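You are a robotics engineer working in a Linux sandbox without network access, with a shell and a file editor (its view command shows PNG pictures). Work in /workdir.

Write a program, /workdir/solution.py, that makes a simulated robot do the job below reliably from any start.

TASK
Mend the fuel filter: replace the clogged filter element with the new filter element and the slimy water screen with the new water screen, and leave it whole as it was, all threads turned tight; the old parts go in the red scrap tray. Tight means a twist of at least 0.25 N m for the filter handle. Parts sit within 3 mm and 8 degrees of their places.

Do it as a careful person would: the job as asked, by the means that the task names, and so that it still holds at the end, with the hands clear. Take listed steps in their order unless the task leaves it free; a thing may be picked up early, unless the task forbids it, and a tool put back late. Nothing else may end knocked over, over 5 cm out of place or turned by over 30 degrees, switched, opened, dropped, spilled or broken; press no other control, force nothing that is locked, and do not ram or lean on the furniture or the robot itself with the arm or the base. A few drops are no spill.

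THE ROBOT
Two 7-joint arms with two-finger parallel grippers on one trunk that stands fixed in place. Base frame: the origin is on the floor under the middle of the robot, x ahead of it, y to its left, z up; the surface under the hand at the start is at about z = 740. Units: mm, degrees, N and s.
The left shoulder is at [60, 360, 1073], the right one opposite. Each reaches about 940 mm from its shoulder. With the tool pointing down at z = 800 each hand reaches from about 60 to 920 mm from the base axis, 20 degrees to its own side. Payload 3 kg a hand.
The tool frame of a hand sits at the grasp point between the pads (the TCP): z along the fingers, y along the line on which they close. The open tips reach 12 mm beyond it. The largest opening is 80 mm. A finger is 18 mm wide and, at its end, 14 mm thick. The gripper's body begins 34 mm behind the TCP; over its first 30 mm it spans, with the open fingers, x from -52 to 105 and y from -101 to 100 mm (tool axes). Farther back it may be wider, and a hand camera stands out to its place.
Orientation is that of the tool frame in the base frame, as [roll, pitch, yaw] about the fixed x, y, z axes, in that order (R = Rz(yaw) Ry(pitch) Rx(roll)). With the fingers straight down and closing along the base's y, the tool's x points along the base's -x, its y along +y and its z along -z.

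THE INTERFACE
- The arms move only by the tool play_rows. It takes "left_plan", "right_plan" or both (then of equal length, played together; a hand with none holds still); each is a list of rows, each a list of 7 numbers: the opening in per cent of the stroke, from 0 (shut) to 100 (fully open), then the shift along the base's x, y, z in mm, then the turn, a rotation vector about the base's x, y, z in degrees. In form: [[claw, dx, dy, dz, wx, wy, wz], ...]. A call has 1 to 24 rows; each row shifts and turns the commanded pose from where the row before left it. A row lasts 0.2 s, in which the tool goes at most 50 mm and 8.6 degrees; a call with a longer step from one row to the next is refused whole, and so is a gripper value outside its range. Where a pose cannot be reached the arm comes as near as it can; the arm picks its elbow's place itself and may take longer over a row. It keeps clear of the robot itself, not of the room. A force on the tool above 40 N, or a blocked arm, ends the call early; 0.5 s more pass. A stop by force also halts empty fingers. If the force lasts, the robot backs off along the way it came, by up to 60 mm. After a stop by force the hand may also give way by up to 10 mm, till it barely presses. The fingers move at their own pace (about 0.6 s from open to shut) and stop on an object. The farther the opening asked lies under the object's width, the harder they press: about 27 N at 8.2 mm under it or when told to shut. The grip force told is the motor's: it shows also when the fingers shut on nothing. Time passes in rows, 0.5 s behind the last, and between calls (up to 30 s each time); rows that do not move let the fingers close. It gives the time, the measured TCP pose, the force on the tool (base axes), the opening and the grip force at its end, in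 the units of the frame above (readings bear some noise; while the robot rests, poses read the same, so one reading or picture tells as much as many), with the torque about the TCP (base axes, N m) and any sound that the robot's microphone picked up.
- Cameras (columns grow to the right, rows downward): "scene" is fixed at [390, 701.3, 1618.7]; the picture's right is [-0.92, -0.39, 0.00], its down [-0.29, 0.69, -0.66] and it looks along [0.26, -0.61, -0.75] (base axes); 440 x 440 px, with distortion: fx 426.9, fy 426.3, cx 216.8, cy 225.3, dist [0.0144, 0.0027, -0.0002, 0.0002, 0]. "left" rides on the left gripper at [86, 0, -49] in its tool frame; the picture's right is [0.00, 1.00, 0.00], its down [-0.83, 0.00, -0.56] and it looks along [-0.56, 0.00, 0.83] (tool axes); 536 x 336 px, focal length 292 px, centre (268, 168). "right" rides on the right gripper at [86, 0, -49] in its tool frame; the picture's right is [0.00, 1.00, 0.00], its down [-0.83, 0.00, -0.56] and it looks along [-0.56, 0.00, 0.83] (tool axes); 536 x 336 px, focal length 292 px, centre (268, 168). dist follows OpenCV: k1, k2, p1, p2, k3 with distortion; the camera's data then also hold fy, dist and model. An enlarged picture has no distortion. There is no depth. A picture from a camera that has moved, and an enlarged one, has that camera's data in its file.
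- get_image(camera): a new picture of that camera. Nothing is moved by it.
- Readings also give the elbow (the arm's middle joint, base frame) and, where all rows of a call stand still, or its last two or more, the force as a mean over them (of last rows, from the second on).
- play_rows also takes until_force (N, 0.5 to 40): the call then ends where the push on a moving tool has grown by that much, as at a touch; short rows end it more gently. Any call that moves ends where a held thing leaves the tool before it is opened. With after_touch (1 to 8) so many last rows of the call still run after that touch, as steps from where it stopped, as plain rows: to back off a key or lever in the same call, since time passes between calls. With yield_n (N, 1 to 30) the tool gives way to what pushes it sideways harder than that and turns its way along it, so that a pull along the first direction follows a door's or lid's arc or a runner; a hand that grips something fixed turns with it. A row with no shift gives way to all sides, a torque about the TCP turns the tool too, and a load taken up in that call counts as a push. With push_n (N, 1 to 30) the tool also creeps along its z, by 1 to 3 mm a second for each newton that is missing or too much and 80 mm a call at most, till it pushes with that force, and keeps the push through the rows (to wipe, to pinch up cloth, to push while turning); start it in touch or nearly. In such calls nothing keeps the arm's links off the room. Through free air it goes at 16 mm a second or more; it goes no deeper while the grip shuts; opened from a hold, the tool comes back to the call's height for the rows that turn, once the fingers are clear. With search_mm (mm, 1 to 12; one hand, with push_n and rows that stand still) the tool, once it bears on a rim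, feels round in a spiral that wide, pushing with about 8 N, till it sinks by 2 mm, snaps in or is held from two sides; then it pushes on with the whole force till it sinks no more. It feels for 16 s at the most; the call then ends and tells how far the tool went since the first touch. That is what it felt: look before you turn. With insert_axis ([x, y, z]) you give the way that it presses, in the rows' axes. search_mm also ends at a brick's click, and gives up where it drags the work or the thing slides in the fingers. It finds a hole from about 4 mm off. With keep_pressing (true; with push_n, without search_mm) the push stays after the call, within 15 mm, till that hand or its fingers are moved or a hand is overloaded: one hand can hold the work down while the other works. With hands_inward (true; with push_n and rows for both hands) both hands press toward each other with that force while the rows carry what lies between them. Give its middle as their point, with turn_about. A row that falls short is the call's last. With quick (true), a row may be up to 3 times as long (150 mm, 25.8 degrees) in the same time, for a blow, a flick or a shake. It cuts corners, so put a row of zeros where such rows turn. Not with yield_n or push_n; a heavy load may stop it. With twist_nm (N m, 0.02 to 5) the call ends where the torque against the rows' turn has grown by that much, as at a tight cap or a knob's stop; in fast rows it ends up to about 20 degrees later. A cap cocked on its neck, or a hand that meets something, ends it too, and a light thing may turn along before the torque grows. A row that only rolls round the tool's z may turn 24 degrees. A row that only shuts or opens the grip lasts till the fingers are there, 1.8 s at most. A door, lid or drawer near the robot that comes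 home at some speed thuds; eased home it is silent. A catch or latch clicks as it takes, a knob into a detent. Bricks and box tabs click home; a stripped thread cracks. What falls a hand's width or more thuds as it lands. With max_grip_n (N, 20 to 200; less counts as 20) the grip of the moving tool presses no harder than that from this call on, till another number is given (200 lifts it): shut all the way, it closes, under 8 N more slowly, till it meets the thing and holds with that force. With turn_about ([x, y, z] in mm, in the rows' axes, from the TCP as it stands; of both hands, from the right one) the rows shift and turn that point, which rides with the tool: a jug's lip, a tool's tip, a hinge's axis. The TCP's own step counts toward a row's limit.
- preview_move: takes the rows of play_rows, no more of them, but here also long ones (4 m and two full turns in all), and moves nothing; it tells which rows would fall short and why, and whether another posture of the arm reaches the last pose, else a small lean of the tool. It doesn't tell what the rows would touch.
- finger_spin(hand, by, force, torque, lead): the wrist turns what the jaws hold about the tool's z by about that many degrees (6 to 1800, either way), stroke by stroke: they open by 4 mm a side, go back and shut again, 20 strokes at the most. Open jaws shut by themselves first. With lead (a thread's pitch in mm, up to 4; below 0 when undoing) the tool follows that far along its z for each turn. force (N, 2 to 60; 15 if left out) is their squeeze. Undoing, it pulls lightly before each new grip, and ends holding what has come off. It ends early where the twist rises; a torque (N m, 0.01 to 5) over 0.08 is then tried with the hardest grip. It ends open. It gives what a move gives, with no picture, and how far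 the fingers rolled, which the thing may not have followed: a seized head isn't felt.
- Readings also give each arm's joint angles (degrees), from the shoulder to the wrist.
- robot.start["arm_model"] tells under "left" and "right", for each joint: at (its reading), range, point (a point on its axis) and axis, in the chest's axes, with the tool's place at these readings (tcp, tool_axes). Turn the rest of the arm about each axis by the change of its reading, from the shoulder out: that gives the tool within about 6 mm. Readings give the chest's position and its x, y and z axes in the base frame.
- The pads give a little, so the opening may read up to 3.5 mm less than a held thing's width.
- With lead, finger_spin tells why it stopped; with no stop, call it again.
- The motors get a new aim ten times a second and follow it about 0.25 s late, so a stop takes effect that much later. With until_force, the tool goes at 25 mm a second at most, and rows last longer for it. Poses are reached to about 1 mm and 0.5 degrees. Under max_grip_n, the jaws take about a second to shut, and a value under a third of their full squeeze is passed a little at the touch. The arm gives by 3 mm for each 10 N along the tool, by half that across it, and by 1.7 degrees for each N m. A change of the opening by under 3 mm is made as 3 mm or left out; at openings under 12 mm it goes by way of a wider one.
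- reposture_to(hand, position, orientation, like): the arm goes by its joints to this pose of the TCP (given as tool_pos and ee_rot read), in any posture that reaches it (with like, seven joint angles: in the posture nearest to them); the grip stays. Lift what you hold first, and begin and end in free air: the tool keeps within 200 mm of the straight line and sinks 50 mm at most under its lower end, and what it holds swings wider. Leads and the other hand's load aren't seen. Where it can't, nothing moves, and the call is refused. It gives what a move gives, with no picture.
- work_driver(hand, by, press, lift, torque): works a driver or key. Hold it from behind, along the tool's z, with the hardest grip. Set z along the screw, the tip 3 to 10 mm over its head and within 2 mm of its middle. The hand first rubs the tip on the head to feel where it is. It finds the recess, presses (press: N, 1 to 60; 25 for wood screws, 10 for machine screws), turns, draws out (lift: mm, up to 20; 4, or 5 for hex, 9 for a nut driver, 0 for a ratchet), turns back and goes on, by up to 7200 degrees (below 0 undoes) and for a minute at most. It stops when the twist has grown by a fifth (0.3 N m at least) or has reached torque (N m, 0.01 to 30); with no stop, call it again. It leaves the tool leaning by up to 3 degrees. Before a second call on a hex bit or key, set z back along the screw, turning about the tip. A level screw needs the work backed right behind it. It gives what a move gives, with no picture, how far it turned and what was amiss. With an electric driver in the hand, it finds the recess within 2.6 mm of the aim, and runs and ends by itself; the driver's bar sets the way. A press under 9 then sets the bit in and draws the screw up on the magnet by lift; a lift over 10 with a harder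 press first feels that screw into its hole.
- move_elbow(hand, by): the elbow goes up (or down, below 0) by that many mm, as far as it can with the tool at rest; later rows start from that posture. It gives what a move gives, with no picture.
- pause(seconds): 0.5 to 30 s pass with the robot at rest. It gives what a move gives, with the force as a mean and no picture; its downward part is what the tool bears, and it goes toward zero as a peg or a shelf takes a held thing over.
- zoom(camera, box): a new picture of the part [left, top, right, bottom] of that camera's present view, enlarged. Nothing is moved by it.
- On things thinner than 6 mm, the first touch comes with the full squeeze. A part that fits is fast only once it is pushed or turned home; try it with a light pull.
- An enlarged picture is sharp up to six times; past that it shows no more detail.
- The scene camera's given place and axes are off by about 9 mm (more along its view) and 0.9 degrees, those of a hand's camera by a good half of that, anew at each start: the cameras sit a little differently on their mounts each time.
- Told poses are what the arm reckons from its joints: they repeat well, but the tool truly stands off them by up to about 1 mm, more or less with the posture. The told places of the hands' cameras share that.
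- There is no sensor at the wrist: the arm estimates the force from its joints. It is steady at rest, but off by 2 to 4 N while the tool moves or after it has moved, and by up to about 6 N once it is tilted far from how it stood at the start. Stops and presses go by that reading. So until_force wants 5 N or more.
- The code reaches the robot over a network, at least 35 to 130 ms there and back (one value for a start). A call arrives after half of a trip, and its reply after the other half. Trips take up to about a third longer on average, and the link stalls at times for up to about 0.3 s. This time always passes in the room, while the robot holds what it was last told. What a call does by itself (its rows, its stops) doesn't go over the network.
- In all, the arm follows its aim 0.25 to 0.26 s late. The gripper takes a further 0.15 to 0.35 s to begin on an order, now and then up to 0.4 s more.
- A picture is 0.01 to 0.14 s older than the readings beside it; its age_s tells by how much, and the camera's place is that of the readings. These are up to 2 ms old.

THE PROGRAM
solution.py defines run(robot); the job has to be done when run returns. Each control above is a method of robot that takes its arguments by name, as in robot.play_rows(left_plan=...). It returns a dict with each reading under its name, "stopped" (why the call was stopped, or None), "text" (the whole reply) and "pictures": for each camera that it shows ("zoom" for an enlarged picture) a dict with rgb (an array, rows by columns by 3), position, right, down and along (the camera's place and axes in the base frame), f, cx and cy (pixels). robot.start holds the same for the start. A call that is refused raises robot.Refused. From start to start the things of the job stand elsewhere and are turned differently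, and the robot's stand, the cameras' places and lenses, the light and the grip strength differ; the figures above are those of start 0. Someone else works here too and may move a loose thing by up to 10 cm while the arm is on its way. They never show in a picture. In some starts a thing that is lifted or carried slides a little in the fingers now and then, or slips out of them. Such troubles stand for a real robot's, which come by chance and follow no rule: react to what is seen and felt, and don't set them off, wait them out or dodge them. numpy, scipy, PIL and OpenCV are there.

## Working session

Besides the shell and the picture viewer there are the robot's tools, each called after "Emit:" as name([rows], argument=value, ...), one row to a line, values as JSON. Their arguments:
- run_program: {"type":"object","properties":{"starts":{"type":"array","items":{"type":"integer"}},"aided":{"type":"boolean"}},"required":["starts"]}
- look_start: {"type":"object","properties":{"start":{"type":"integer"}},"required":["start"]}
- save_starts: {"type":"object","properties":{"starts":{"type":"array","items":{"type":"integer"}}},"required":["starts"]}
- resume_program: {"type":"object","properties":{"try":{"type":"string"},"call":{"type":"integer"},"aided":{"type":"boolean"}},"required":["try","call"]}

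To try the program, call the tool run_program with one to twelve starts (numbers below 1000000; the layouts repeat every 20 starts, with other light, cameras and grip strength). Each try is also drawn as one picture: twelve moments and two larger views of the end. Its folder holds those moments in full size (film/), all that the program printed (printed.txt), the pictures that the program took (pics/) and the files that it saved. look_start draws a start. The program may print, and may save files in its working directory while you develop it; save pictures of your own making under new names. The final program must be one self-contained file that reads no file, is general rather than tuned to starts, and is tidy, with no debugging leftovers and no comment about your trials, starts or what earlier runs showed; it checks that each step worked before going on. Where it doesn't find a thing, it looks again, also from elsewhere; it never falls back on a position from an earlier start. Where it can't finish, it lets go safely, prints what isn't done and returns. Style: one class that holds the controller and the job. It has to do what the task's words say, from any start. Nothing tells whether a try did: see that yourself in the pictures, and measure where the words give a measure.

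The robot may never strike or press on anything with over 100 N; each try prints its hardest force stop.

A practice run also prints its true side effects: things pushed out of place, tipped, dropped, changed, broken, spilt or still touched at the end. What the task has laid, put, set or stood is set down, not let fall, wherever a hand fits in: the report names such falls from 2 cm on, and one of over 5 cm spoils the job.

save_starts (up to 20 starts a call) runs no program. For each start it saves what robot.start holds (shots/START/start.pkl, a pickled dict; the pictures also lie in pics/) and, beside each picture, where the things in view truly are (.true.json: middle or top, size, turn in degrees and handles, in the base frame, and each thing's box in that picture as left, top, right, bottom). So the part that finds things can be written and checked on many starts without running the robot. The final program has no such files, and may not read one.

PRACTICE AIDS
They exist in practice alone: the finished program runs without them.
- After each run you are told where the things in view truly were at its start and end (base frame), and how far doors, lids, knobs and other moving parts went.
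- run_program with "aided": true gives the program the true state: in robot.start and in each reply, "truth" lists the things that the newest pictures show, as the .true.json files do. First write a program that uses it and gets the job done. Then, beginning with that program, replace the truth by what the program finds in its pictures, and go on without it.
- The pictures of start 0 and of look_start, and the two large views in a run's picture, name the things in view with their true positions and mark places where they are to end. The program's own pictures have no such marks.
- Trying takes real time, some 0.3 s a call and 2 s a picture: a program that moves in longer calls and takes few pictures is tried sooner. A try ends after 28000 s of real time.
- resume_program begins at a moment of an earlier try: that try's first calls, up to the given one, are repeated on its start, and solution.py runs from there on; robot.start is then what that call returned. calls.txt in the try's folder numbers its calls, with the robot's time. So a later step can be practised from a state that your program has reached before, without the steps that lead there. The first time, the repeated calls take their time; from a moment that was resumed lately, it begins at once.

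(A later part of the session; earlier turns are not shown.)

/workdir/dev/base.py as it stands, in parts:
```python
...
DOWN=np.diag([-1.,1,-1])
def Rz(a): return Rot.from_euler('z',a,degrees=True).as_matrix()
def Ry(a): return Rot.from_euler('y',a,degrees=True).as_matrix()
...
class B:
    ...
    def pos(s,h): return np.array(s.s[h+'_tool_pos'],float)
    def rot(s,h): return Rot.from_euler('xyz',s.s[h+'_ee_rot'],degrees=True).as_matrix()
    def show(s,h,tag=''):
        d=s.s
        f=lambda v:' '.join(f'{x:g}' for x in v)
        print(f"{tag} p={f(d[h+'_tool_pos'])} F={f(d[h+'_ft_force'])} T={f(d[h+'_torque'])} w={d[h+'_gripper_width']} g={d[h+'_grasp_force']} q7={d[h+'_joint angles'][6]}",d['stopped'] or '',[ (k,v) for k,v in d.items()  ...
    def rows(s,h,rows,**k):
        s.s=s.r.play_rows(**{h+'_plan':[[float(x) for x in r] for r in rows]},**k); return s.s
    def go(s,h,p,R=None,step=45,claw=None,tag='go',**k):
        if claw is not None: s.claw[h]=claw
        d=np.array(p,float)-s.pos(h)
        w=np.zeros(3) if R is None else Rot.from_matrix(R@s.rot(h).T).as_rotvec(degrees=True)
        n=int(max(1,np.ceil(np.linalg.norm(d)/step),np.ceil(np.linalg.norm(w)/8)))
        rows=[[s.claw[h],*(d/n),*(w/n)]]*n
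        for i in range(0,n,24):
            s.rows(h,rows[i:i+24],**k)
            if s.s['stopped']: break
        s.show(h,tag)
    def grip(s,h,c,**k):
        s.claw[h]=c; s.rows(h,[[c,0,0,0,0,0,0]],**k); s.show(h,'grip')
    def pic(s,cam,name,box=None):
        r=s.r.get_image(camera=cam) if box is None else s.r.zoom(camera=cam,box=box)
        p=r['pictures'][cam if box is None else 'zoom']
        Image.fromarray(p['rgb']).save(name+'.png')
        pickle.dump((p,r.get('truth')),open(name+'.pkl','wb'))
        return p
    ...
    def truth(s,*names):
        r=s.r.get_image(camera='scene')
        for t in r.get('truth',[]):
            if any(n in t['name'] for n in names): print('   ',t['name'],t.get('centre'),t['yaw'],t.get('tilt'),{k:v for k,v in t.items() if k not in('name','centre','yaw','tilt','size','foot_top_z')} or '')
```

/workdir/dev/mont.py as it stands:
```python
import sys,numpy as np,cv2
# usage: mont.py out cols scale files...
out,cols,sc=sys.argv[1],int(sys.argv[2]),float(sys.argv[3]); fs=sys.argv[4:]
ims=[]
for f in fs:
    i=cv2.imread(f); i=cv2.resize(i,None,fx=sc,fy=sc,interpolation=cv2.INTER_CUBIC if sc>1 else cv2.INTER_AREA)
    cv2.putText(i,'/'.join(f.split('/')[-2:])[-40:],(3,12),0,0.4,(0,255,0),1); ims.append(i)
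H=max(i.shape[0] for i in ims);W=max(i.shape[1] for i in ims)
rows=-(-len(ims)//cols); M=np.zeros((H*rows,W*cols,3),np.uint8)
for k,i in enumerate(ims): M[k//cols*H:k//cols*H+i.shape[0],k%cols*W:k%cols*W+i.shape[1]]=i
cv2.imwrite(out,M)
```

Emit:
resume_program(try="runs/004_start5", call=64, aided=true)

```text
start 5: the program ran to its end; ended at 156 s after 39 calls; force stops 0; side effects: none; picture: runs/005_start5/film.png
truly, at the start (base frame, mm): new water screen middle [702.0, -311.0, 752.0], turned -159.0 degrees; new filter element middle [659.0, -102.0, 768.0], turned 130.0 degrees; spring plate middle [640.0, 10.0, 871.0], turned -90.0 degrees; filter cover middle [640.0, 10.0, 841.0], turned -90.0 degrees; filter handle middle [640.0, 10.0, 915.0], turned -90.0 degrees; clogged filter element middle [640.0, 10.0, 834.0], turned -90.0 degrees; slimy water screen middle [640.0, 10.0, 794.0], turned -90.0 degrees; red scrap tray top [592.0, 292.0, 744.0], turned -77.0 degrees; scrap tray middle [592.0, 292.0, 757.0], turned -77.0 degrees
truly, at the end (base frame, mm): new water screen middle [702.0, -311.0, 752.0], turned -159.0 degrees; new filter element middle [659.0, -102.0, 768.0], turned 130.0 degrees; spring plate middle [640.0, 10.0, 871.0], turned -90.0 degrees; filter cover middle [640.0, 9.0, 841.0], turned -94.0 degrees; filter handle middle [520.0, -99.0, 754.0], turned -88.0 degrees; clogged filter element middle [640.0, 10.0, 834.0], turned -90.0 degrees; slimy water screen middle [640.0, 10.0, 794.0], turned -90.0 degrees; red scrap tray top [592.0, 292.0, 744.0], turned -77.0 degrees; scrap tray middle [592.0, 292.0, 757.0], turned -77.0 degrees; leaflet middle [895.0, 342.0, 873.0], turned -84.0 degrees
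w=21.7 g=29.5 q7=-57.8  
[0, -0.5, 0] p=519.9 -97.9 980.8 F=-1.2 0.5 -2.1 T=-0.21 -0.17 0.13 w=21.7 g=30.1 q7=-57.9  
[0, -0.5, 0] p=519.9 -97.9 980.7 F=-1 0.7 -2.1 T=-0.23 -0.15 0.13 w=21.7 g=29.8 q7=-57.9  
[0.5, 0, 0] p=519.9 -97.9 980.7 F=-1.3 0.5 -2.1 T=-0.21 -0.18 0.12 w=21.7 g=30.5 q7=-57.9  
[0.5, 0, 0] p=520.8 -98.9 980.3 F=-2.2 0.2 -2 T=-0.12 -0.23 0.27 w=21.7 g=30.3 q7=-58.0  
[-0.5, 0, 0] p=520.8 -98.9 980.3 F=-2.1 0.2 -2.1 T=-0.14 -0.22 0.26 w=21.7 g=30.0 q7=-58.0  
[-0.5, 0, 0] p=519.9 -98 980.1 F=-1.3 0.1 -1.6 T=-0.02 -0.24 0.28 w=21.7 g=29.8 q7=-57.9  
go p=519.7 -100.4 776.3 F=-1.7 0.1 -1.3 T=-0.39 -0.05 0.15 w=21.7 g=30.0 q7=-41.6  
go p=520.1 -100.6 759.1 F=-0.3 -0.4 0.8 T=-0.15 0.2 0.18 w=21.7 g=29.6 q7=-40.6 stopped in row 11 (right hand): the force on the tool changed by as much as was asked; the commanded pose now lies on the row's line, as far along as the tool got 
grip p=520.1 -100.6 759.2 F=-0.3 -0.5 1.2 T=-0.13 0.21 0.18 w=47.7 g=0.1 q7=-40.6  
go p=519.5 -100 979.6 F=-0.8 0.7 -0.2 T=-0.3 0.01 0.12 w=79.7 g=0.0 q7=-58.2  
    filter handle [520.0, -99.0, 754.0] -88.0 0 
go p=639.4 10.2 979.9 F=-1 -0.5 -0.8 T=0.11 -0.08 0.21 w=79.7 g=0.0 q7=38.9  
go p=640.4 9.9 979.6 F=-0.9 0.1 -1.2 T=0.02 0.02 0.2 w=79.7 g=0.0 q7=38.6  
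go p=640.6 10.7 897.6 F=0 -1.2 1.2 T=-0.02 -0.14 0.19 w=79.7 g=0.1 q7=40.5  
grip p=640.5 9.5 897.1 F=-1.2 -2.2 0.5 T=-0.18 -0.19 0.02 w=31.5 g=30.1 q7=40.5  
go p=640.3 9.7 917.1 F=0.1 0.1 -2.4 T=-0.3 0.14 -0.01 w=31.5 g=30.4 q7=40.1  
go p=640.2 10 997.6 F=-0.9 -0.2 -1.2 T=-0.09 -0.01 0.21 w=0.0 g=23.3 q7=38.7 stopped in row 5 (right hand): the held thing left the tool; the commanded pose is now the measured one 
    spring plate [640.0, 10.0, 871.0] -90.0 0 
    filter cover [640.0, 9.0, 841.0] -94.0 0 
go p=520 -220 1039.9 F=-0.1 0.6 0.3 T=-0.35 0.03 0.22 w=0.0 g=23.2 q7=14.8  
go p=519.8 -219.3 870.8 F=-0.4 0 0.6 T=-0.11 0 0.14 w=0.0 g=22.9 q7=20.4  
go p=520 -219.8 840 F=-0.7 -0.1 0.5 T=-0.14 0.1 0.36 w=0.0 g=23.4 q7=22.2  
grip p=519.8 -219.8 839.9 F=-0.7 -0.2 0.5 T=-0.14 0.1 0.36 w=80.0 g=0.0 q7=22.2  
go p=520.3 -220.6 979.5 F=-0.4 0.2 -1.5 T=-0.16 0.02 0.06 w=80.0 g=0.0 q7=16.0  
    spring plate [640.0, 10.0, 871.0] -90.0 0 
    filter cover [640.0, 9.0, 841.0] -94.0 0 
go p=540.3 10 930.3 F=-0.7 -1.5 0.1 T=-0.23 0.1 0.29 w=80.0 g=0.1 q7=98.7  
go p=558.9 11.4 1001.2 F=-0.7 0.8 -0.2 T=-0.17 0.01 0.29 w=80.0 g=0.0 q7=43.6  
go p=693.2 8.5 979.4 F=-0.5 -0.7 0.6 T=-0.19 -0.12 0.23 w=80.0 g=0.1 q7=33.1
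```

```bash
cd /workdir; R=runs/005_start5; head -12 $R/printed.txt | cut -c1-170; python3 dev/mont.py dev/m.png 2 1.5 $R/side.png $R/sidez.png $R/top.png $R/topz.png; sed -n '60,120p' $R/calls.txt | tr '\n' ';'
```

```text
go p=519.5 -98.8 980.8 F=-0.5 0.4 -1.4 T=-0.21 0.07 0.18 w=21.7 g=29.4 q7=-58.5  
pause p=519.4 -98.9 980.3 F=-0.8 0.3 -1.8 T=-0.09 -0.01 0.24 w=21.7 g=30.0 q7=-58.0  
pause p=519.4 -98.8 980.3 F=-1 0.2 -1.8 T=-0.08 -0.03 0.24 w=21.7 g=30.3 q7=-58.0  
pause p=519.4 -98.8 980.3 F=-0.8 0.4 -1.8 T=-0.1 -0.01 0.23 w=21.7 g=30.1 q7=-58.0  
[0, 0.5, 0] p=519.9 -98.1 980.9 F=-0.7 -0.1 -1.8 T=-0.04 -0.01 0.23 w=21.7 g=30.0 q7=-57.9  
[0, 0.5, 0] p=519.9 -98.1 980.4 F=-0.6 0 -2 T=-0.06 0 0.22 w=21.7 g=30.1 q7=-57.9  
[0, 0.5, 0] p=519.8 -96.9 980.5 F=-1 -0.4 -2.2 T=-0.07 -0.01 0.15 w=21.7 g=30.4 q7=-57.7  
[0, -0.5, 0] p=519.3 -97.3 980 F=-1.1 -0.5 -2.1 T=-0.08 -0.14 0.17 w=21.7 g=29.5 q7=-57.8  
[0, -0.5, 0] p=519.9 -97.9 980.8 F=-1.2 0.5 -2.1 T=-0.21 -0.17 0.13 w=21.7 g=30.1 q7=-57.9  
[0, -0.5, 0] p=519.9 -97.9 980.7 F=-1 0.7 -2.1 T=-0.23 -0.15 0.13 w=21.7 g=29.8 q7=-57.9  
[0.5, 0, 0] p=519.9 -97.9 980.7 F=-1.3 0.5 -2.1 T=-0.21 -0.18 0.12 w=21.7 g=30.5 q7=-57.9  
[0.5, 0, 0] p=520.8 -98.9 980.3 F=-2.2 0.2 -2 T=-0.12 -0.23 0.27 w=21.7 g=30.3 q7=-58.0  
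60 98.0 s play_rows;61 100.5 s play_rows;62 102.1 s play_rows;63 102.2 s get_image;64 103.1 s play_rows;65 107.5 s play_rows;66 108.7 s pause;67 109.8 s pause;68 110.9 s pause;69 111.8 s play_rows;70 112.6 s play_rows;71 113.4 s play_rows;72 114.3 s play_rows;73 115.1 s play_rows;74 115.9 s play_rows;75 116.8 s play_rows;76 117.6 s play_rows;77 118.4 s play_rows;78 119.2 s play_rows;79 120.9 s play_rows;80 123.7 s play_rows;81 124.9 s play_rows;82 126.5 s play_rows;83 126.7 s get_image;84 129.7 s play_rows;85 130.6 s play_rows;86 134.5 s play_rows;87 135.9 s play_rows;88 137.6 s play_rows;89 139.1 s play_rows;90 139.2 s get_image;91 141.1 s play_rows;92 142.5 s play_rows;93 146.3 s play_rows;94 147.8 s play_rows;95 149.2 s play_rows;96 149.3 s get_image;97 151.2 s play_rows;98 151.3 s get_image;99 151.6 s zoom;100 153.5 s play_rows;101 155.1 s play_rows;102 155.2 s get_image;103 155.6 s zoom;
```

View /workdir/dev/m.png

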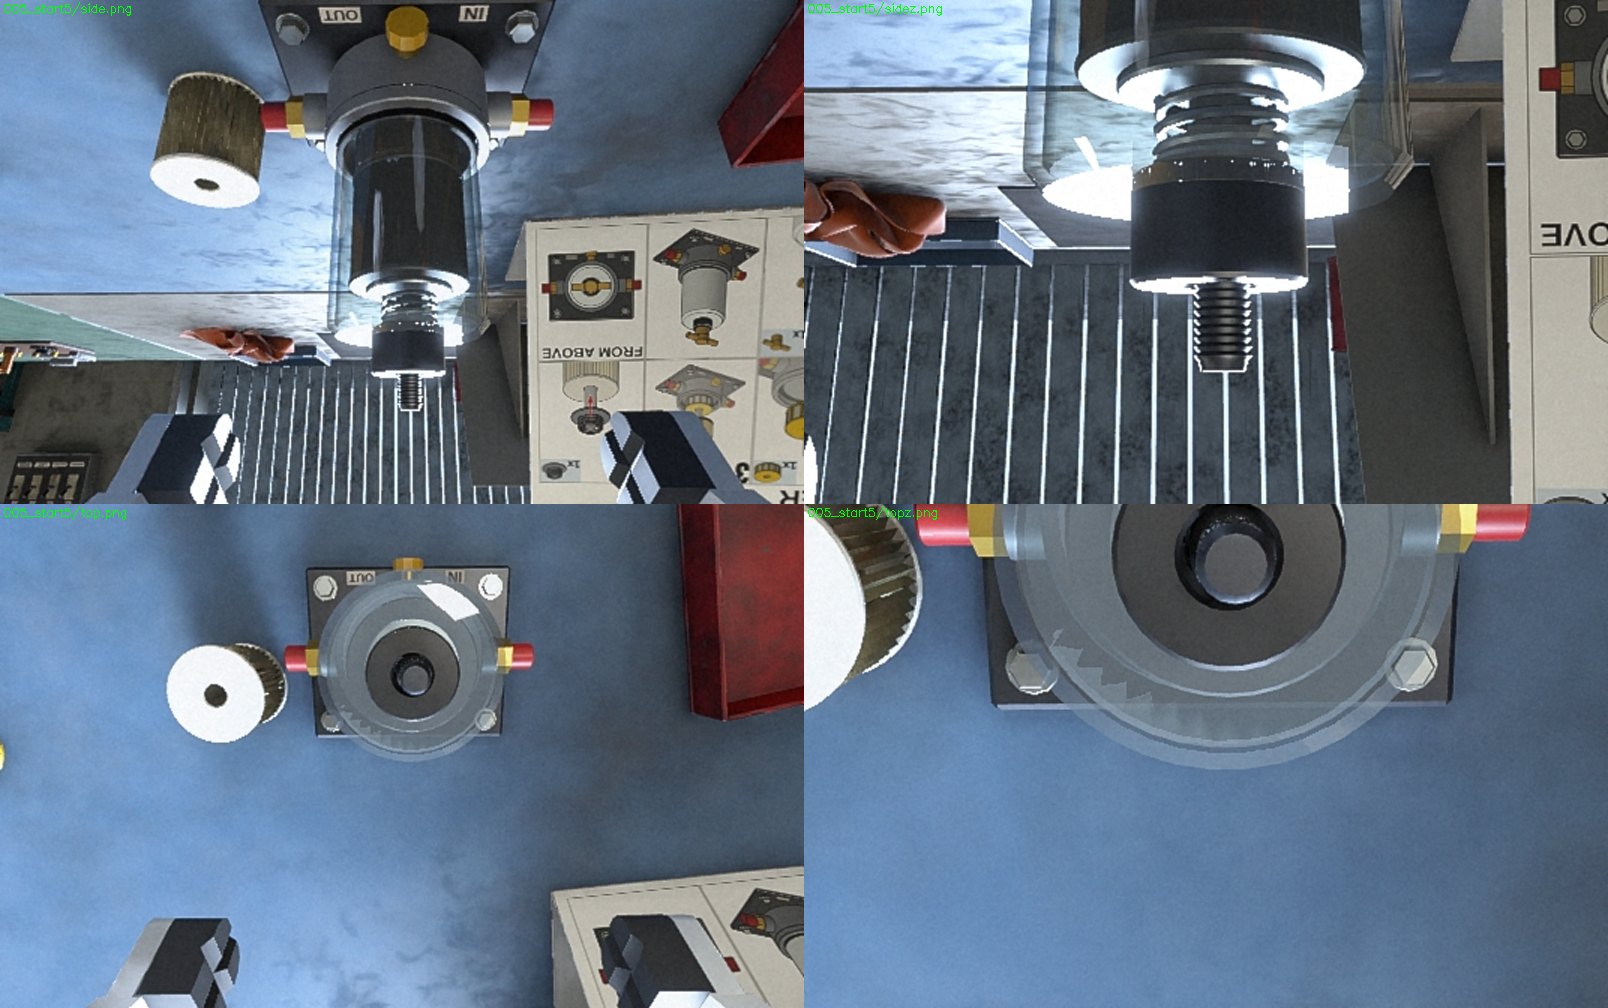

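```bash
cd /workdir; python3 - <<'E'
s=open('dev/base.py').read()
s=s.replace("s.n=0\n","s.n=0; s.cmd={h:(s.pos(h),s.rot(h)) for h in ('left','right')}\n")
s=s.replace("""**k); return s.s
""","""**k)
        p,R=s.cmd[h]
        for r in rows: p=p+np.array(r[1:4],float); R=Rot.from_rotvec(r[4:7],degrees=True).as_matrix()@R
        if s.s['stopped'] or 'push_n' in k or 'turn_about' in k or 'yield_n' in k: p,R=s.pos(h),s.rot(h)
        s.cmd[h]=(p,R); return s.s
""")
s=s.replace("d=np.array(p,float)-s.pos(h)","d=np.array(p,float)-s.cmd[h][0]").replace("R@s.rot(h).T","R@s.cmd[h][1].T")
s=s.replace("d['stopped'] or ''","(d['stopped'] or '')[:90]")
open('dev/base.py','w').write(s)
E
cat dev/base.py > solution.py; cat >> solution.py <<'E'
def run(robot):
    b=B(robot); h='right'
    # left camera looks along -y horizontally
    RL=Rz(-90)@Ry(-56)@DOWN
    b.go('right',[520,-150,1000],DOWN)
    b.go('left',[520,150,1100],RL); print(b.s['left_joint angles'],b.s['left_ee_rot'])
    b.pic('left','a')
    b.go('right',[520,-150,1000],Rz(90)@DOWN)
    b.pic('left','b')
    b.go('right',[520,-20,1060],Rz(90)@DOWN)
    b.pic('left','c')
    b.pic('left','cz',[100,60,300,200])
    b.go('right',[520,-100,1060],DOWN)
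    b.pic('left','d')
    b.pic('left','dz',[180,60,360,200])
    b.pic('right','ez',[330,250,470,336])
E
```

```text
(no output)
```

Emit:
run_program(starts=[25], aided=true)

```text
start 25: the program ran to its end; ended at 14 s after 12 calls; force stops 0; side effects: none; picture: runs/006_start25/film.png
truly, at the start (base frame, mm): new water screen middle [703.0, -311.0, 752.0], turned -159.0 degrees; new filter element middle [659.0, -102.0, 768.0], turned 130.0 degrees; spring plate middle [640.0, 10.0, 871.0], turned -90.0 degrees; filter cover middle [640.0, 10.0, 841.0], turned -90.0 degrees; filter handle middle [640.0, 10.0, 915.0], turned -90.0 degrees; clogged filter element middle [640.0, 10.0, 834.0], turned -90.0 degrees; slimy water screen middle [640.0, 10.0, 794.0], turned -90.0 degrees; red scrap tray top [591.0, 292.0, 744.0], turned -77.0 degrees; scrap tray middle [591.0, 292.0, 757.0], turned -77.0 degrees
truly, at the end (base frame, mm): new water screen middle [703.0, -311.0, 752.0], turned -159.0 degrees; new filter element middle [659.0, -102.0, 768.0], turned 130.0 degrees; spring plate middle [640.0, 10.0, 871.0], turned -90.0 degrees; filter cover middle [640.0, 10.0, 841.0], turned -90.0 degrees; filter handle middle [640.0, 10.0, 915.0], turned -90.0 degrees; clogged filter element middle [640.0, 10.0, 834.0], turned -90.0 degrees; slimy water screen middle [640.0, 10.0, 794.0], turned -90.0 degrees; red scrap tray top [591.0, 292.0, 744.0], turned -77.0 degrees; scrap tray middle [591.0, 292.0, 757.0], turned -77.0 degrees
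go p=519.6 -150.7 1000 F=-0.4 0.4 1 T=-0.06 0.08 -0.02 w=79.9 g=0.1 q7=24.2  
go p=519.9 149.5 1100.7 F=-2.3 0.4 1.2 T=0.04 -0.3 0.22 w=79.9 g=0.0 q7=-113.7  
[41.7, -12.5, -30.7, 135.7, 59.7, 59.6, -113.7] [179.7, 55.9, 89.5]
go p=519.9 -150.5 1000.2 F=-1 -0.3 -0.9 T=0.03 -0.02 -0.06 w=79.9 g=0.1 q7=-65.9  
go p=519.6 -20 1060.4 F=-2.2 -0.4 -0.1 T=0.11 -0.17 -0.04 w=79.9 g=0.1 q7=-52.1  
go p=520 -101.1 1059.7 F=-0.1 1.7 -0.5 T=-0.17 0.06 -0.01 w=79.9 g=0.0 q7=29.0
```

```bash
cd /workdir; R=runs/006_start25; python3 - <<'E'
import pickle,numpy as np,cv2,sys
sys.path.insert(0,'dev')
from base import *
R='runs/006_start25/'
def proj(p,P):
    d=P-p['position']; z=d@p['along']
    return np.stack([p['cx']+p['f']*(d@p['right'])/z,p['cy']+p['f']*(d@p['down'])/z],-1)
out=[]
for n,pos,Rm in (('a',[519.6,-150.7,1000],DOWN),('b',[519.9,-150.5,1000.2],Rz(90)@DOWN),('d',[520,-101.1,1059.7],DOWN),('c',[519.6,-20,1060.4],Rz(90)@DOWN)):
    p,_=pickle.load(open(R+n+'.pkl','rb')); S=1.8
    im=cv2.resize(p['rgb'][:,:,::-1],None,fx=S,fy=S,interpolation=cv2.INTER_CUBIC).copy()
    ax=0 if n in 'ad' else 1
    for a in range(-100,101,20):
        for z in range(-200,21,20):
            v=np.zeros(3); v[ax]=a; v[2]=z
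            q=proj(p,np.array(pos)+Rm@v)*S
            cv2.circle(im,(int(q[0]),int(q[1])),2,(0,0,255) if a==0 or z==0 else (0,255,0),-1)
    out.append(im[::-1,::-1])
cv2.imwrite('dev/m.png',np.vstack([np.hstack(out[:2]),np.hstack(out[2:])]))
E
python3 dev/mont.py dev/m2.png 3 1.1 $R/cz.png $R/dz.png $R/ez.png
```

```text
(no output)
```

View /workdir/dev/m.png

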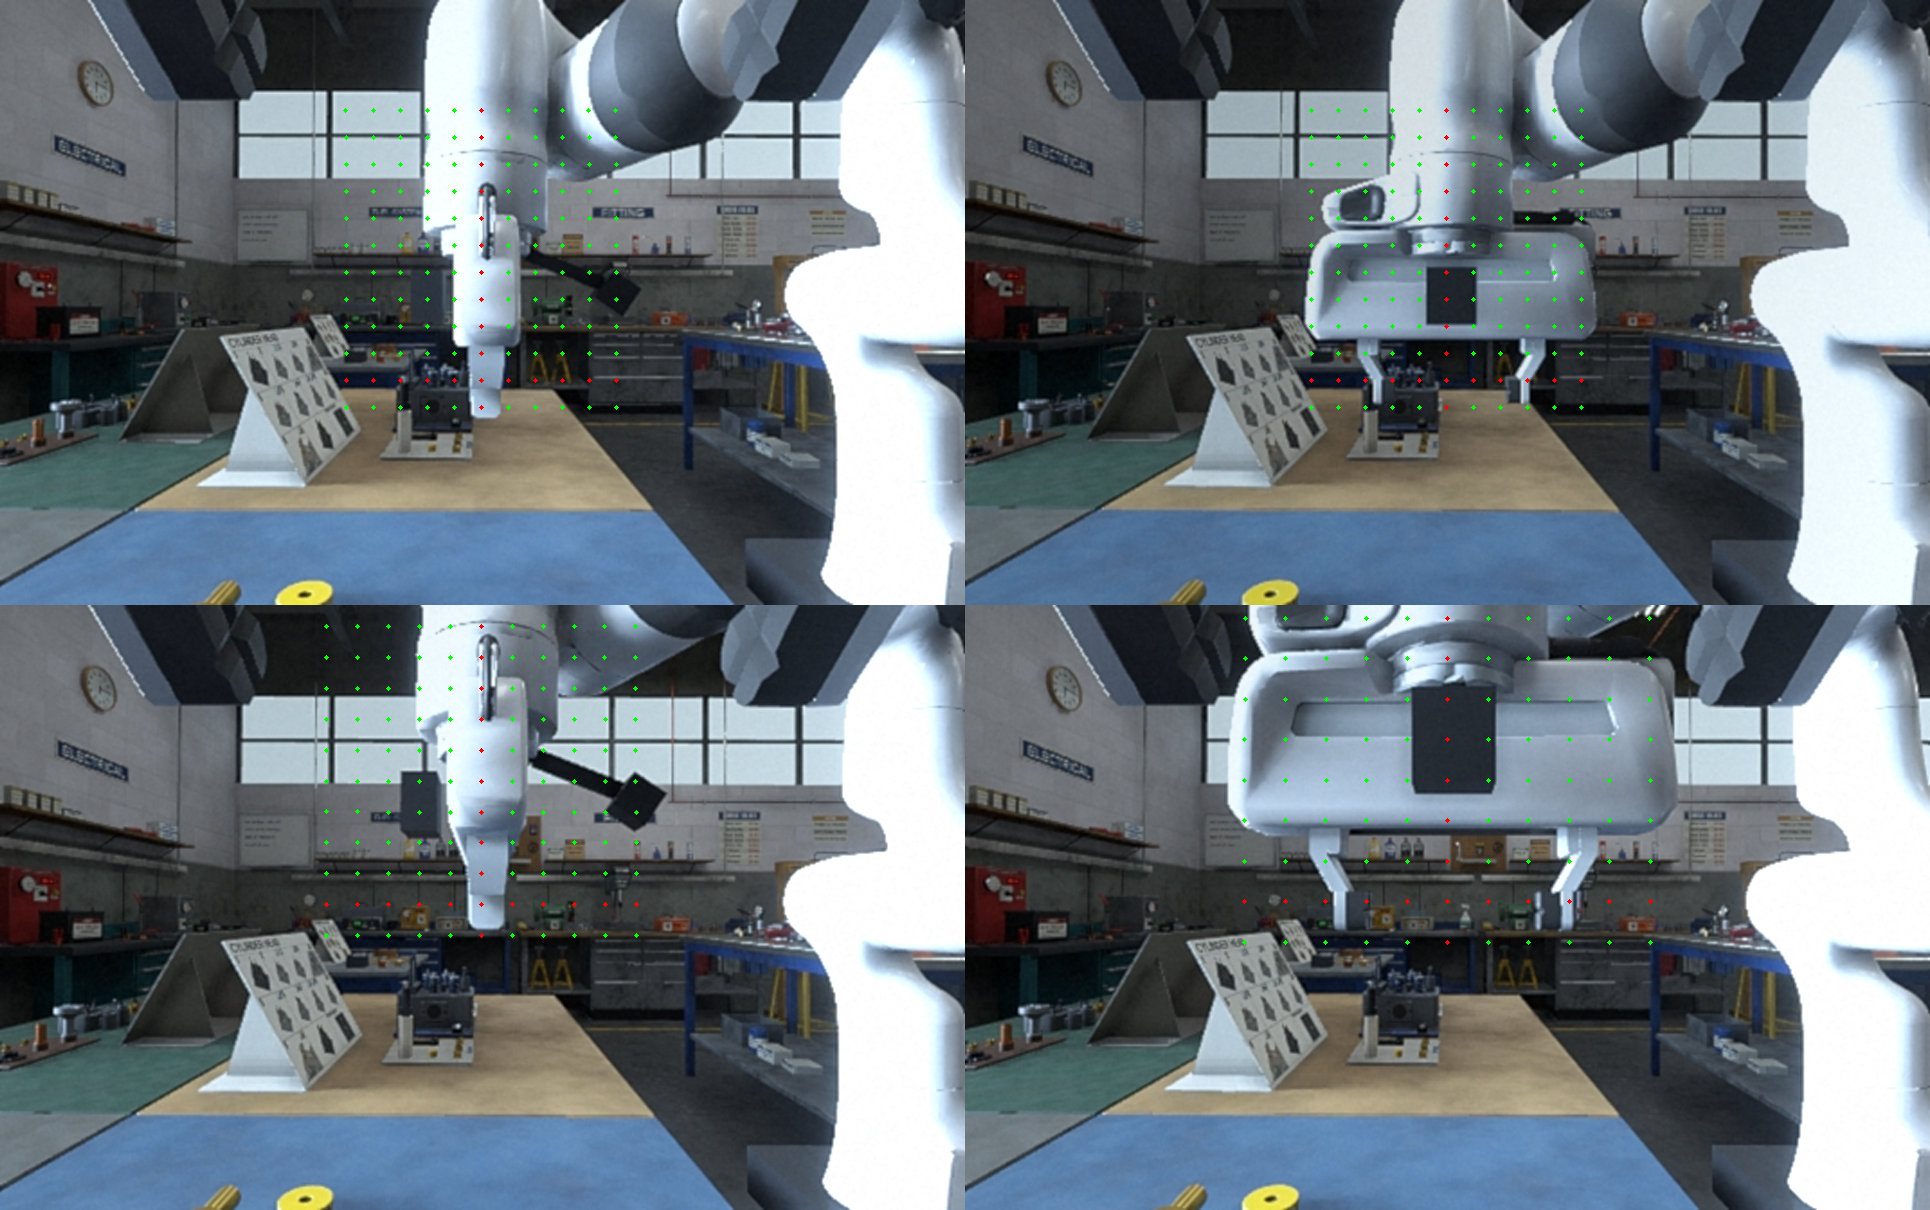

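View /workdir/dev/m2.png

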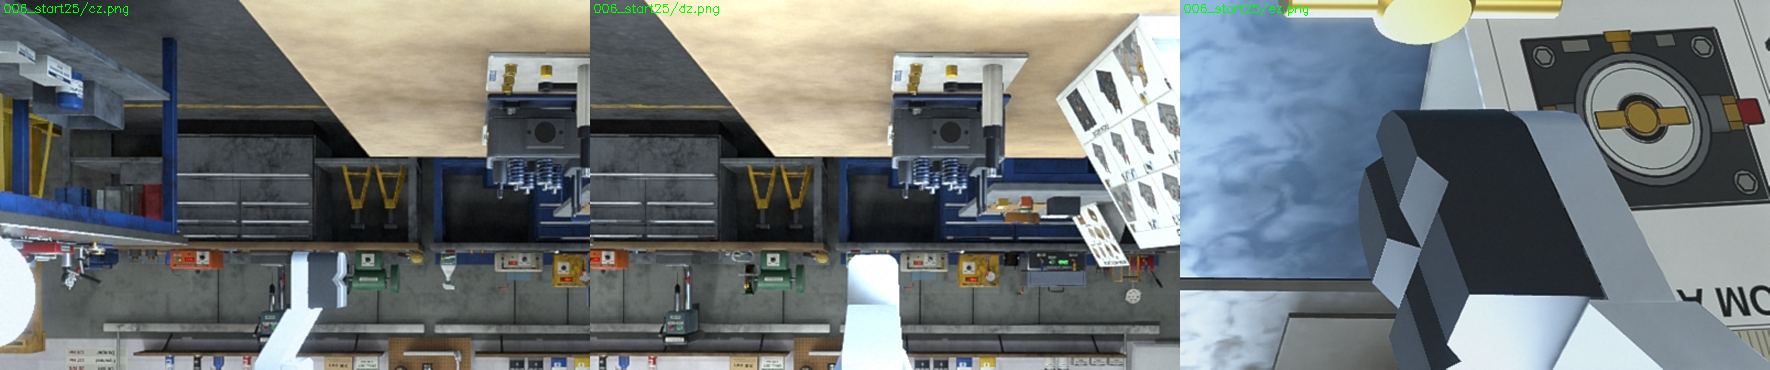

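```bash
cd /workdir; cat dev/base.py > solution.py; cat >> solution.py <<'E'
def run(robot):
    b=B(robot); h='right'
    for i in range(3):
        b.go(h,[640,10,1000],DOWN,claw=100)
        b.go(h,[640,10,897],DOWN,step=20)
        b.grip(h,0)
        b.go(h,[640,10,917],step=4)
        b.go(h,[640,10,1047],step=20)
        if not b.s['stopped']: break
    b.truth('cover','spring')
    b.go(h,[520,-220,1040])
    b.go(h,[520,-220,870])
    b.go(h,[520,-220,840],step=2,until_force=6)
    b.grip(h,100)
    b.go(h,[520,-220,980])
    b.truth('cover','spring')
    b.go(h,[560,10,1000],DOWN)
    b.go(h,[560,10,900],Ry(-45)@DOWN)
    b.pic(h,'side')
    b.go(h,[560,10,1000],DOWN)
    b.go(h,[670,10,980],Ry(20)@DOWN)
    b.pic(h,'top')
    b.go(h,[640,10,960],DOWN,claw=60)
    b.go(h,[640,10,895],step=15)
    b.go(h,[640,10,875],step=1,until_force=6)
    b.go(h,b.pos(h)+[0,0,2])
    b.grip(h,0)
    b.pic(h,'spr')
    b.go(h,[640,10,960],step=10)
    b.pic(h,'spr2')
    b.go(h,[450,-150,960])
    b.go(h,[450,-150,775])
    b.go(h,[450,-150,750],step=2,until_force=6)
    b.grip(h,60)
    b.go(h,[450,-150,800])
    b.pic(h,'spr3')
    b.go(h,[450,-150,1000])
    b.truth('cover','spring')
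E
```

```text
(no output)
```

Emit:
resume_program(try="runs/005_start5", call=89, aided=true)

```text
start 5: the program ran to its end; ended at 194 s after 34 calls; force stops 0; side effects: none; picture: runs/007_start5/film.png
truly, at the start (base frame, mm): new water screen middle [702.0, -311.0, 752.0], turned -159.0 degrees; new filter element middle [659.0, -102.0, 768.0], turned 130.0 degrees; spring plate middle [640.0, 10.0, 871.0], turned -90.0 degrees; filter cover middle [640.0, 10.0, 841.0], turned -90.0 degrees; filter handle middle [640.0, 10.0, 915.0], turned -90.0 degrees; clogged filter element middle [640.0, 10.0, 834.0], turned -90.0 degrees; slimy water screen middle [640.0, 10.0, 794.0], turned -90.0 degrees; red scrap tray top [592.0, 292.0, 744.0], turned -77.0 degrees; scrap tray middle [592.0, 292.0, 757.0], turned -77.0 degrees
truly, at the end (base frame, mm): new water screen middle [702.0, -311.0, 752.0], turned -159.0 degrees; new filter element middle [659.0, -102.0, 768.0], turned 130.0 degrees; spring plate middle [450.0, -149.0, 749.0], turned -90.0 degrees; filter cover middle [516.0, -221.0, 799.0], turned -90.0 degrees; filter handle middle [520.0, -99.0, 754.0], turned -88.0 degrees; clogged filter element middle [640.0, 10.0, 834.0], turned -90.0 degrees; slimy water screen middle [640.0, 10.0, 794.0], turned -90.0 degrees; red scrap tray top [592.0, 292.0, 744.0], turned -77.0 degrees; scrap tray middle [592.0, 292.0, 757.0], turned -77.0 degrees

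go p=640.3 10.4 897.1 F=0.3 1.3 1 T=-0.37 0.15 0.23 w=80.0 g=0.0 q7=40.8  
grip p=640.7 9.8 896.7 F=0.3 0.7 0.8 T=-0.31 0 0.2 w=71.2 g=29.5 q7=40.9  
go p=640.5 10.4 917 F=-0.6 1 -3 T=-0.35 0.05 0.15 w=71.2 g=30.0 q7=40.5  
go p=640.5 9.6 1046.8 F=-0.1 -0.8 -1.9 T=-0.09 0.22 0 w=71.2 g=29.7 q7=38.2  
    spring plate [640.0, 10.0, 871.0] -90.0 0 
    filter cover [638.0, 10.0, 999.0] -100.0 2 
go p=520.4 -219.3 1040 F=-0.3 0.4 -0.9 T=-0.11 0.04 0.17 w=70.9 g=29.3 q7=15.0  
go p=520.6 -218.9 870.1 F=-1.6 -0.9 -1.4 T=-0.1 -0.19 0.23 w=69.7 g=26.1 q7=20.6  
go p=520.7 -219.7 851.9 F=-0.5 0 0.8 T=-0.26 0.01 0.22 w=69.7 g=25.8 q7=21.6 stopped in row 11 (right hand): the force on the tool changed by as much as was asked; the 
grip p=520.8 -219.6 851.9 F=-0.5 0.4 1.1 T=-0.3 0 0.22 w=79.7 g=0.1 q7=21.6  
go p=520 -220 979.9 F=-1.2 0.5 -1.8 T=-0.21 -0.07 0.33 w=79.7 g=0.1 q7=16.0  
    spring plate [640.0, 10.0, 871.0] -90.0 0 
    filter cover [516.0, -221.0, 799.0] -90.0 0 
go p=560 10.3 1000 F=0.1 -1 1 T=-0.1 0.11 0.27 w=79.7 g=0.1 q7=42.2  
go p=560.8 8.9 899.1 F=-1.3 -0.4 -0.6 T=-0.07 0.04 0.17 w=79.7 g=0.1 q7=79.0  
go p=560.1 9.6 999.3 F=-0.5 0.9 -1 T=-0.24 -0.07 0.43 w=79.7 g=0.0 q7=30.8  
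go p=669.6 9.8 979.4 F=-1.1 0.5 0.4 T=-0.19 -0.03 0.06 w=79.7 g=0.0 q7=23.3  
go p=640.9 9.5 959.9 F=0.9 -0.1 -1.1 T=-0.07 0.26 0.29 w=47.7 g=0.1 q7=23.9  
go p=640.5 10.2 894.9 F=-0.6 1.2 -0.4 T=-0.38 -0.05 0.18 w=47.7 g=0.1 q7=22.8  
go p=640.3 10.2 880 F=-0.5 0.3 2.1 T=-0.18 0.13 0.31 w=47.7 g=0.1 q7=22.6 stopped in row 17 (right hand): the force on the tool changed by as much as was asked; the 
go p=640.4 10.2 882.6 F=0.1 0.4 0 T=-0.1 0.25 0.14 w=47.7 g=0.0 q7=22.6  
grip p=640.4 9.9 882.7 F=0.1 -1.1 0.8 T=-0.12 0.18 0.1 w=25.0 g=30.4 q7=22.6  
go p=640.4 9.6 960.5 F=0.4 -0.2 -1 T=-0.03 0.08 0.04 w=25.0 g=29.9 q7=24.4  
go p=450.1 -149 960 F=-1.2 0.2 -0.5 T=-0.18 0.03 0.23 w=25.0 g=30.1 q7=32.6  
go p=450 -150.3 774.7 F=1.4 0.3 1.3 T=-0.37 0.01 0.15 w=25.0 g=29.8 q7=9.3  
go p=450.6 -149.9 760.2 F=-0.2 0.4 0.2 T=-0.31 0 0.3 w=24.8 g=30.0 q7=7.8 stopped in row 11 (right hand): the force on the tool changed by as much as was asked; the 
grip p=450.1 -150.6 760.1 F=-0.5 0.2 0.4 T=-0.36 -0.01 0.35 w=47.8 g=0.1 q7=7.7  
go p=449.2 -150.8 800 F=-0.6 0.6 -0.3 T=-0.28 0.03 0.14 w=47.8 g=0.0 q7=12.8  
go p=449.1 -151 1000.4 F=0 -0.2 -1.1 T=-0.24 -0.01 0.12 w=47.8 g=0.1 q7=34.8  
    spring plate [450.0, -149.0, 749.0] -90.0 0 
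    filter cover [516.0, -221.0, 799.0] -90.0 0
```

```bash
cd /workdir; R=runs/007_start5; python3 dev/mont.py dev/m.png 2 1.5 $R/side.png $R/top.png $R/spr2.png $R/spr3.png
```

```text
(no output)
```

View /workdir/dev/m.png

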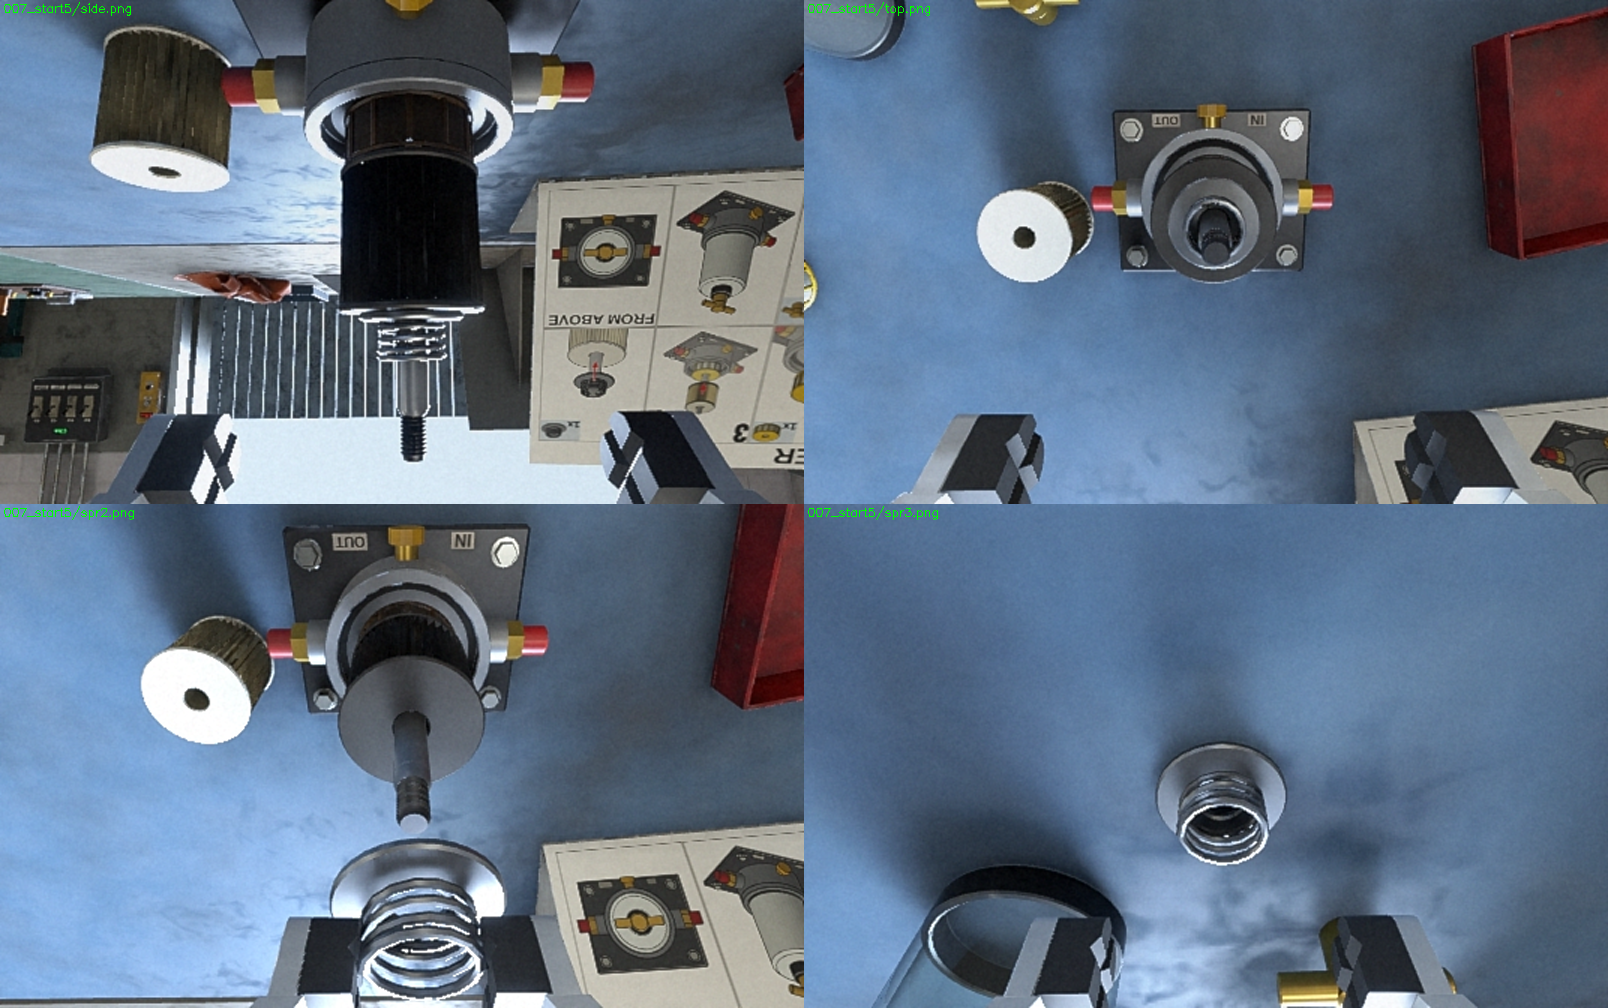

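```bash
cd /workdir; cat > dev/kin.py <<'E'
import numpy as np,pickle,sys
sys.path.insert(0,'/workdir/dev')
from base import *
def rod(a,t):
    K=np.array([[0,-a[2],a[1]],[a[2],0,-a[0]],[-a[1],a[0],0]]); return np.eye(3)+np.sin(t)*K+(1-np.cos(t))*K@K
class Arm:
    def __init__(s,start,h):
        m=start['arm_model'][h]; s.at=np.array(m['at']); s.rng=np.array(m['range']); s.pt=np.array(m['point'])+start['chest position']
        s.ax=np.array(m['axis']); s.ax/=np.linalg.norm(s.ax,axis=1)[:,None]; s.tcp=np.array(m['tcp'])+start['chest position']; s.R=Rot.from_matrix(np.array(m['tool_axes']).T).as_matrix()
    def fk(s,q):
        R=np.eye(3);t=np.zeros(3);P=[];A=[]
        for i in range(7):
            P.append(R@s.pt[i]+t);A.append(R@s.ax[i])
            Q=rod(s.ax[i],np.radians(q[i]-s.at[i])); t=t+R@(s.pt[i]-Q@s.pt[i]); R=R@Q
        return R@s.tcp+t,R@s.R,np.array(P),np.array(A)
    def ik(s,p,R,q,n=60):
        q=np.array(q,float)
        for _ in range(n):
            p0,R0,P,A=s.fk(q); e=np.r_[p-p0,200*Rot.from_matrix(R@R0.T).as_rotvec()]
            if np.linalg.norm(e)<.3: return q,0
            J=np.vstack([np.cross(A,p0-P).T,200*A.T]); d=J.T@np.linalg.solve(J@J.T+100*np.eye(6),e)
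            d=np.degrees(d); d*=min(1,15/np.abs(d).max()); q=np.clip(q+d,s.rng[:,0],s.rng[:,1])
        return q,np.linalg.norm(e)
def G(phi,th,flip=True): return Rz(phi)@Ry(-th)@(Rz(180) if flip else np.eye(3))@DOWN
if __name__=='__main__':
    st=pickle.load(open('shots/5/start.pkl','rb'))
    a=Arm(st,'right')
    print(a.fk([18.0, 14.4, 21.4, 128.3, -61.8, 26.4, 91.6])[0], a.fk([-3.1, 42.0, 44.6, 91.7, -33.1, 60.2, -190.2])[0],Arm(st,'left').fk([41.7, -12.5, -30.7, 135.7, 59.7, 59.6, -113.7])[0])
    np.set_printoptions(precision=0,suppress=True)
    for F in ([640,60],[640,-90],[790,60]):
      for phi in (0,30,45,60,90):
        q=a.at.copy(); q[6]=-165
        for th in (0,20,40,55,70):
            q,e=a.ik(np.array([*F,805.]),G(phi*th/70,th),q)
        print(F,phi,q,round(e),a.fk(q)[2][[3,4]].ravel())
E
python3 dev/kin.py; python3 - <<'E'
import pickle,numpy as np,cv2
p,_=pickle.load(open('/workdir/runs/007_start5/side.pkl','rb'))
def proj(p,P):
    d=P-p['position']; z=d@p['along']
    return np.stack([p['cx']+p['f']*(d@p['right'])/z,p['cy']+p['f']*(d@p['down'])/z],-1)
S=3.5
im=cv2.resize((255*(p['rgb'][:,:,::-1]/255)**.6).astype(np.uint8),None,fx=S,fy=S,interpolation=cv2.INTER_CUBIC).copy()
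a=np.radians(np.arange(0,360,6))
for r,z in ((5,914),(6,898),(12.5,880),(20,862),(28,862),(28,806),(27,782),(45,788),(38,788),(45,746)):
    q=(proj(p,np.stack([640+r*np.cos(a),10+r*np.sin(a),z+0*a],1))+.5)*S
    for u in q: cv2.circle(im,(int(u[0]),int(u[1])),1,(0,255,0),-1)
cv2.imwrite('/workdir/dev/m.png',im[:,450:1450])
E
```

```text
[519.43373388  10.85720294 930.06670344] [639.83576082   8.95114285 930.16305371] [ 520.61307903  149.86251656 1100.74483147]
[640, 60] 0 [ 99.  94. -76. 104. -45. -10. -39.] 0 [  89.  -37. 1033.  469.    4.  940.]
[640, 60] 30 [ 89.  97. -68. 109.   2. -33. -97.] 91 [ 143.  -51. 1007.  504. -121.  869.]
[640, 60] 45 [  26.   61.    6.  108.  -16.  -33. -182.] 128 [ 340. -214. 1156.  465. -111.  798.]
[640, 60] 60 [ -10.   77.   43.  103.  -41.  -33. -209.] 8 [ 386. -362. 1085.  492. -110.  804.]
[640, 60] 90 [ -37.   99.   79.   99.  -64.   24. -209.] 129 [ 357. -480. 1008.  593. -176.  933.]
[640, -90] 0 [ 95.  93. -64. 126.  11. -32. -94.] 0 [ 107.  -41. 1019.  444. -178.  870.]
[640, -90] 30 [  29.   53.   -7.  130.   -7.  -33. -174.] 209 [ 329. -226. 1200.  408. -234.  816.]
[640, -90] 45 [ -21.   67.   36.  122.  -31.  -33. -209.] 96 [ 374. -426. 1136.  442. -218.  810.]
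[640, -90] 60 [ -33.   76.   42.  112.  -66.  -31. -199.] 0 [ 360. -487. 1091.  503. -269.  798.]
[640, -90] 90 [ -61.   99.   76.  111.  -63.   34. -209.] 145 [ 278. -592. 1003.  571. -345.  917.]
[790, 60] 0 [  26.   99.  -12.    6.  -38.   51. -125.] 195 [ 337. -246.  944.  687.  -68.  923.]
[790, 60] 30 [  32.   99.    5.    6.   -1.   12. -183.] 135 [ 310. -195.  942.  644.   11.  922.]
[790, 60] 45 [  43.   99.    8.    6.   12.   85. -202.] 398 [ 273. -149.  943.  565.  112.  923.]
[790, 60] 60 [  40.   99.   12.    6.   21.  112. -209.] 487 [ 279. -155.  944.  584.   91.  923.]
[790, 60] 90 [  41.   99.   21.    6.   16.  111. -209.] 483 [ 265. -139.  948.  570.  108.  925.]
```

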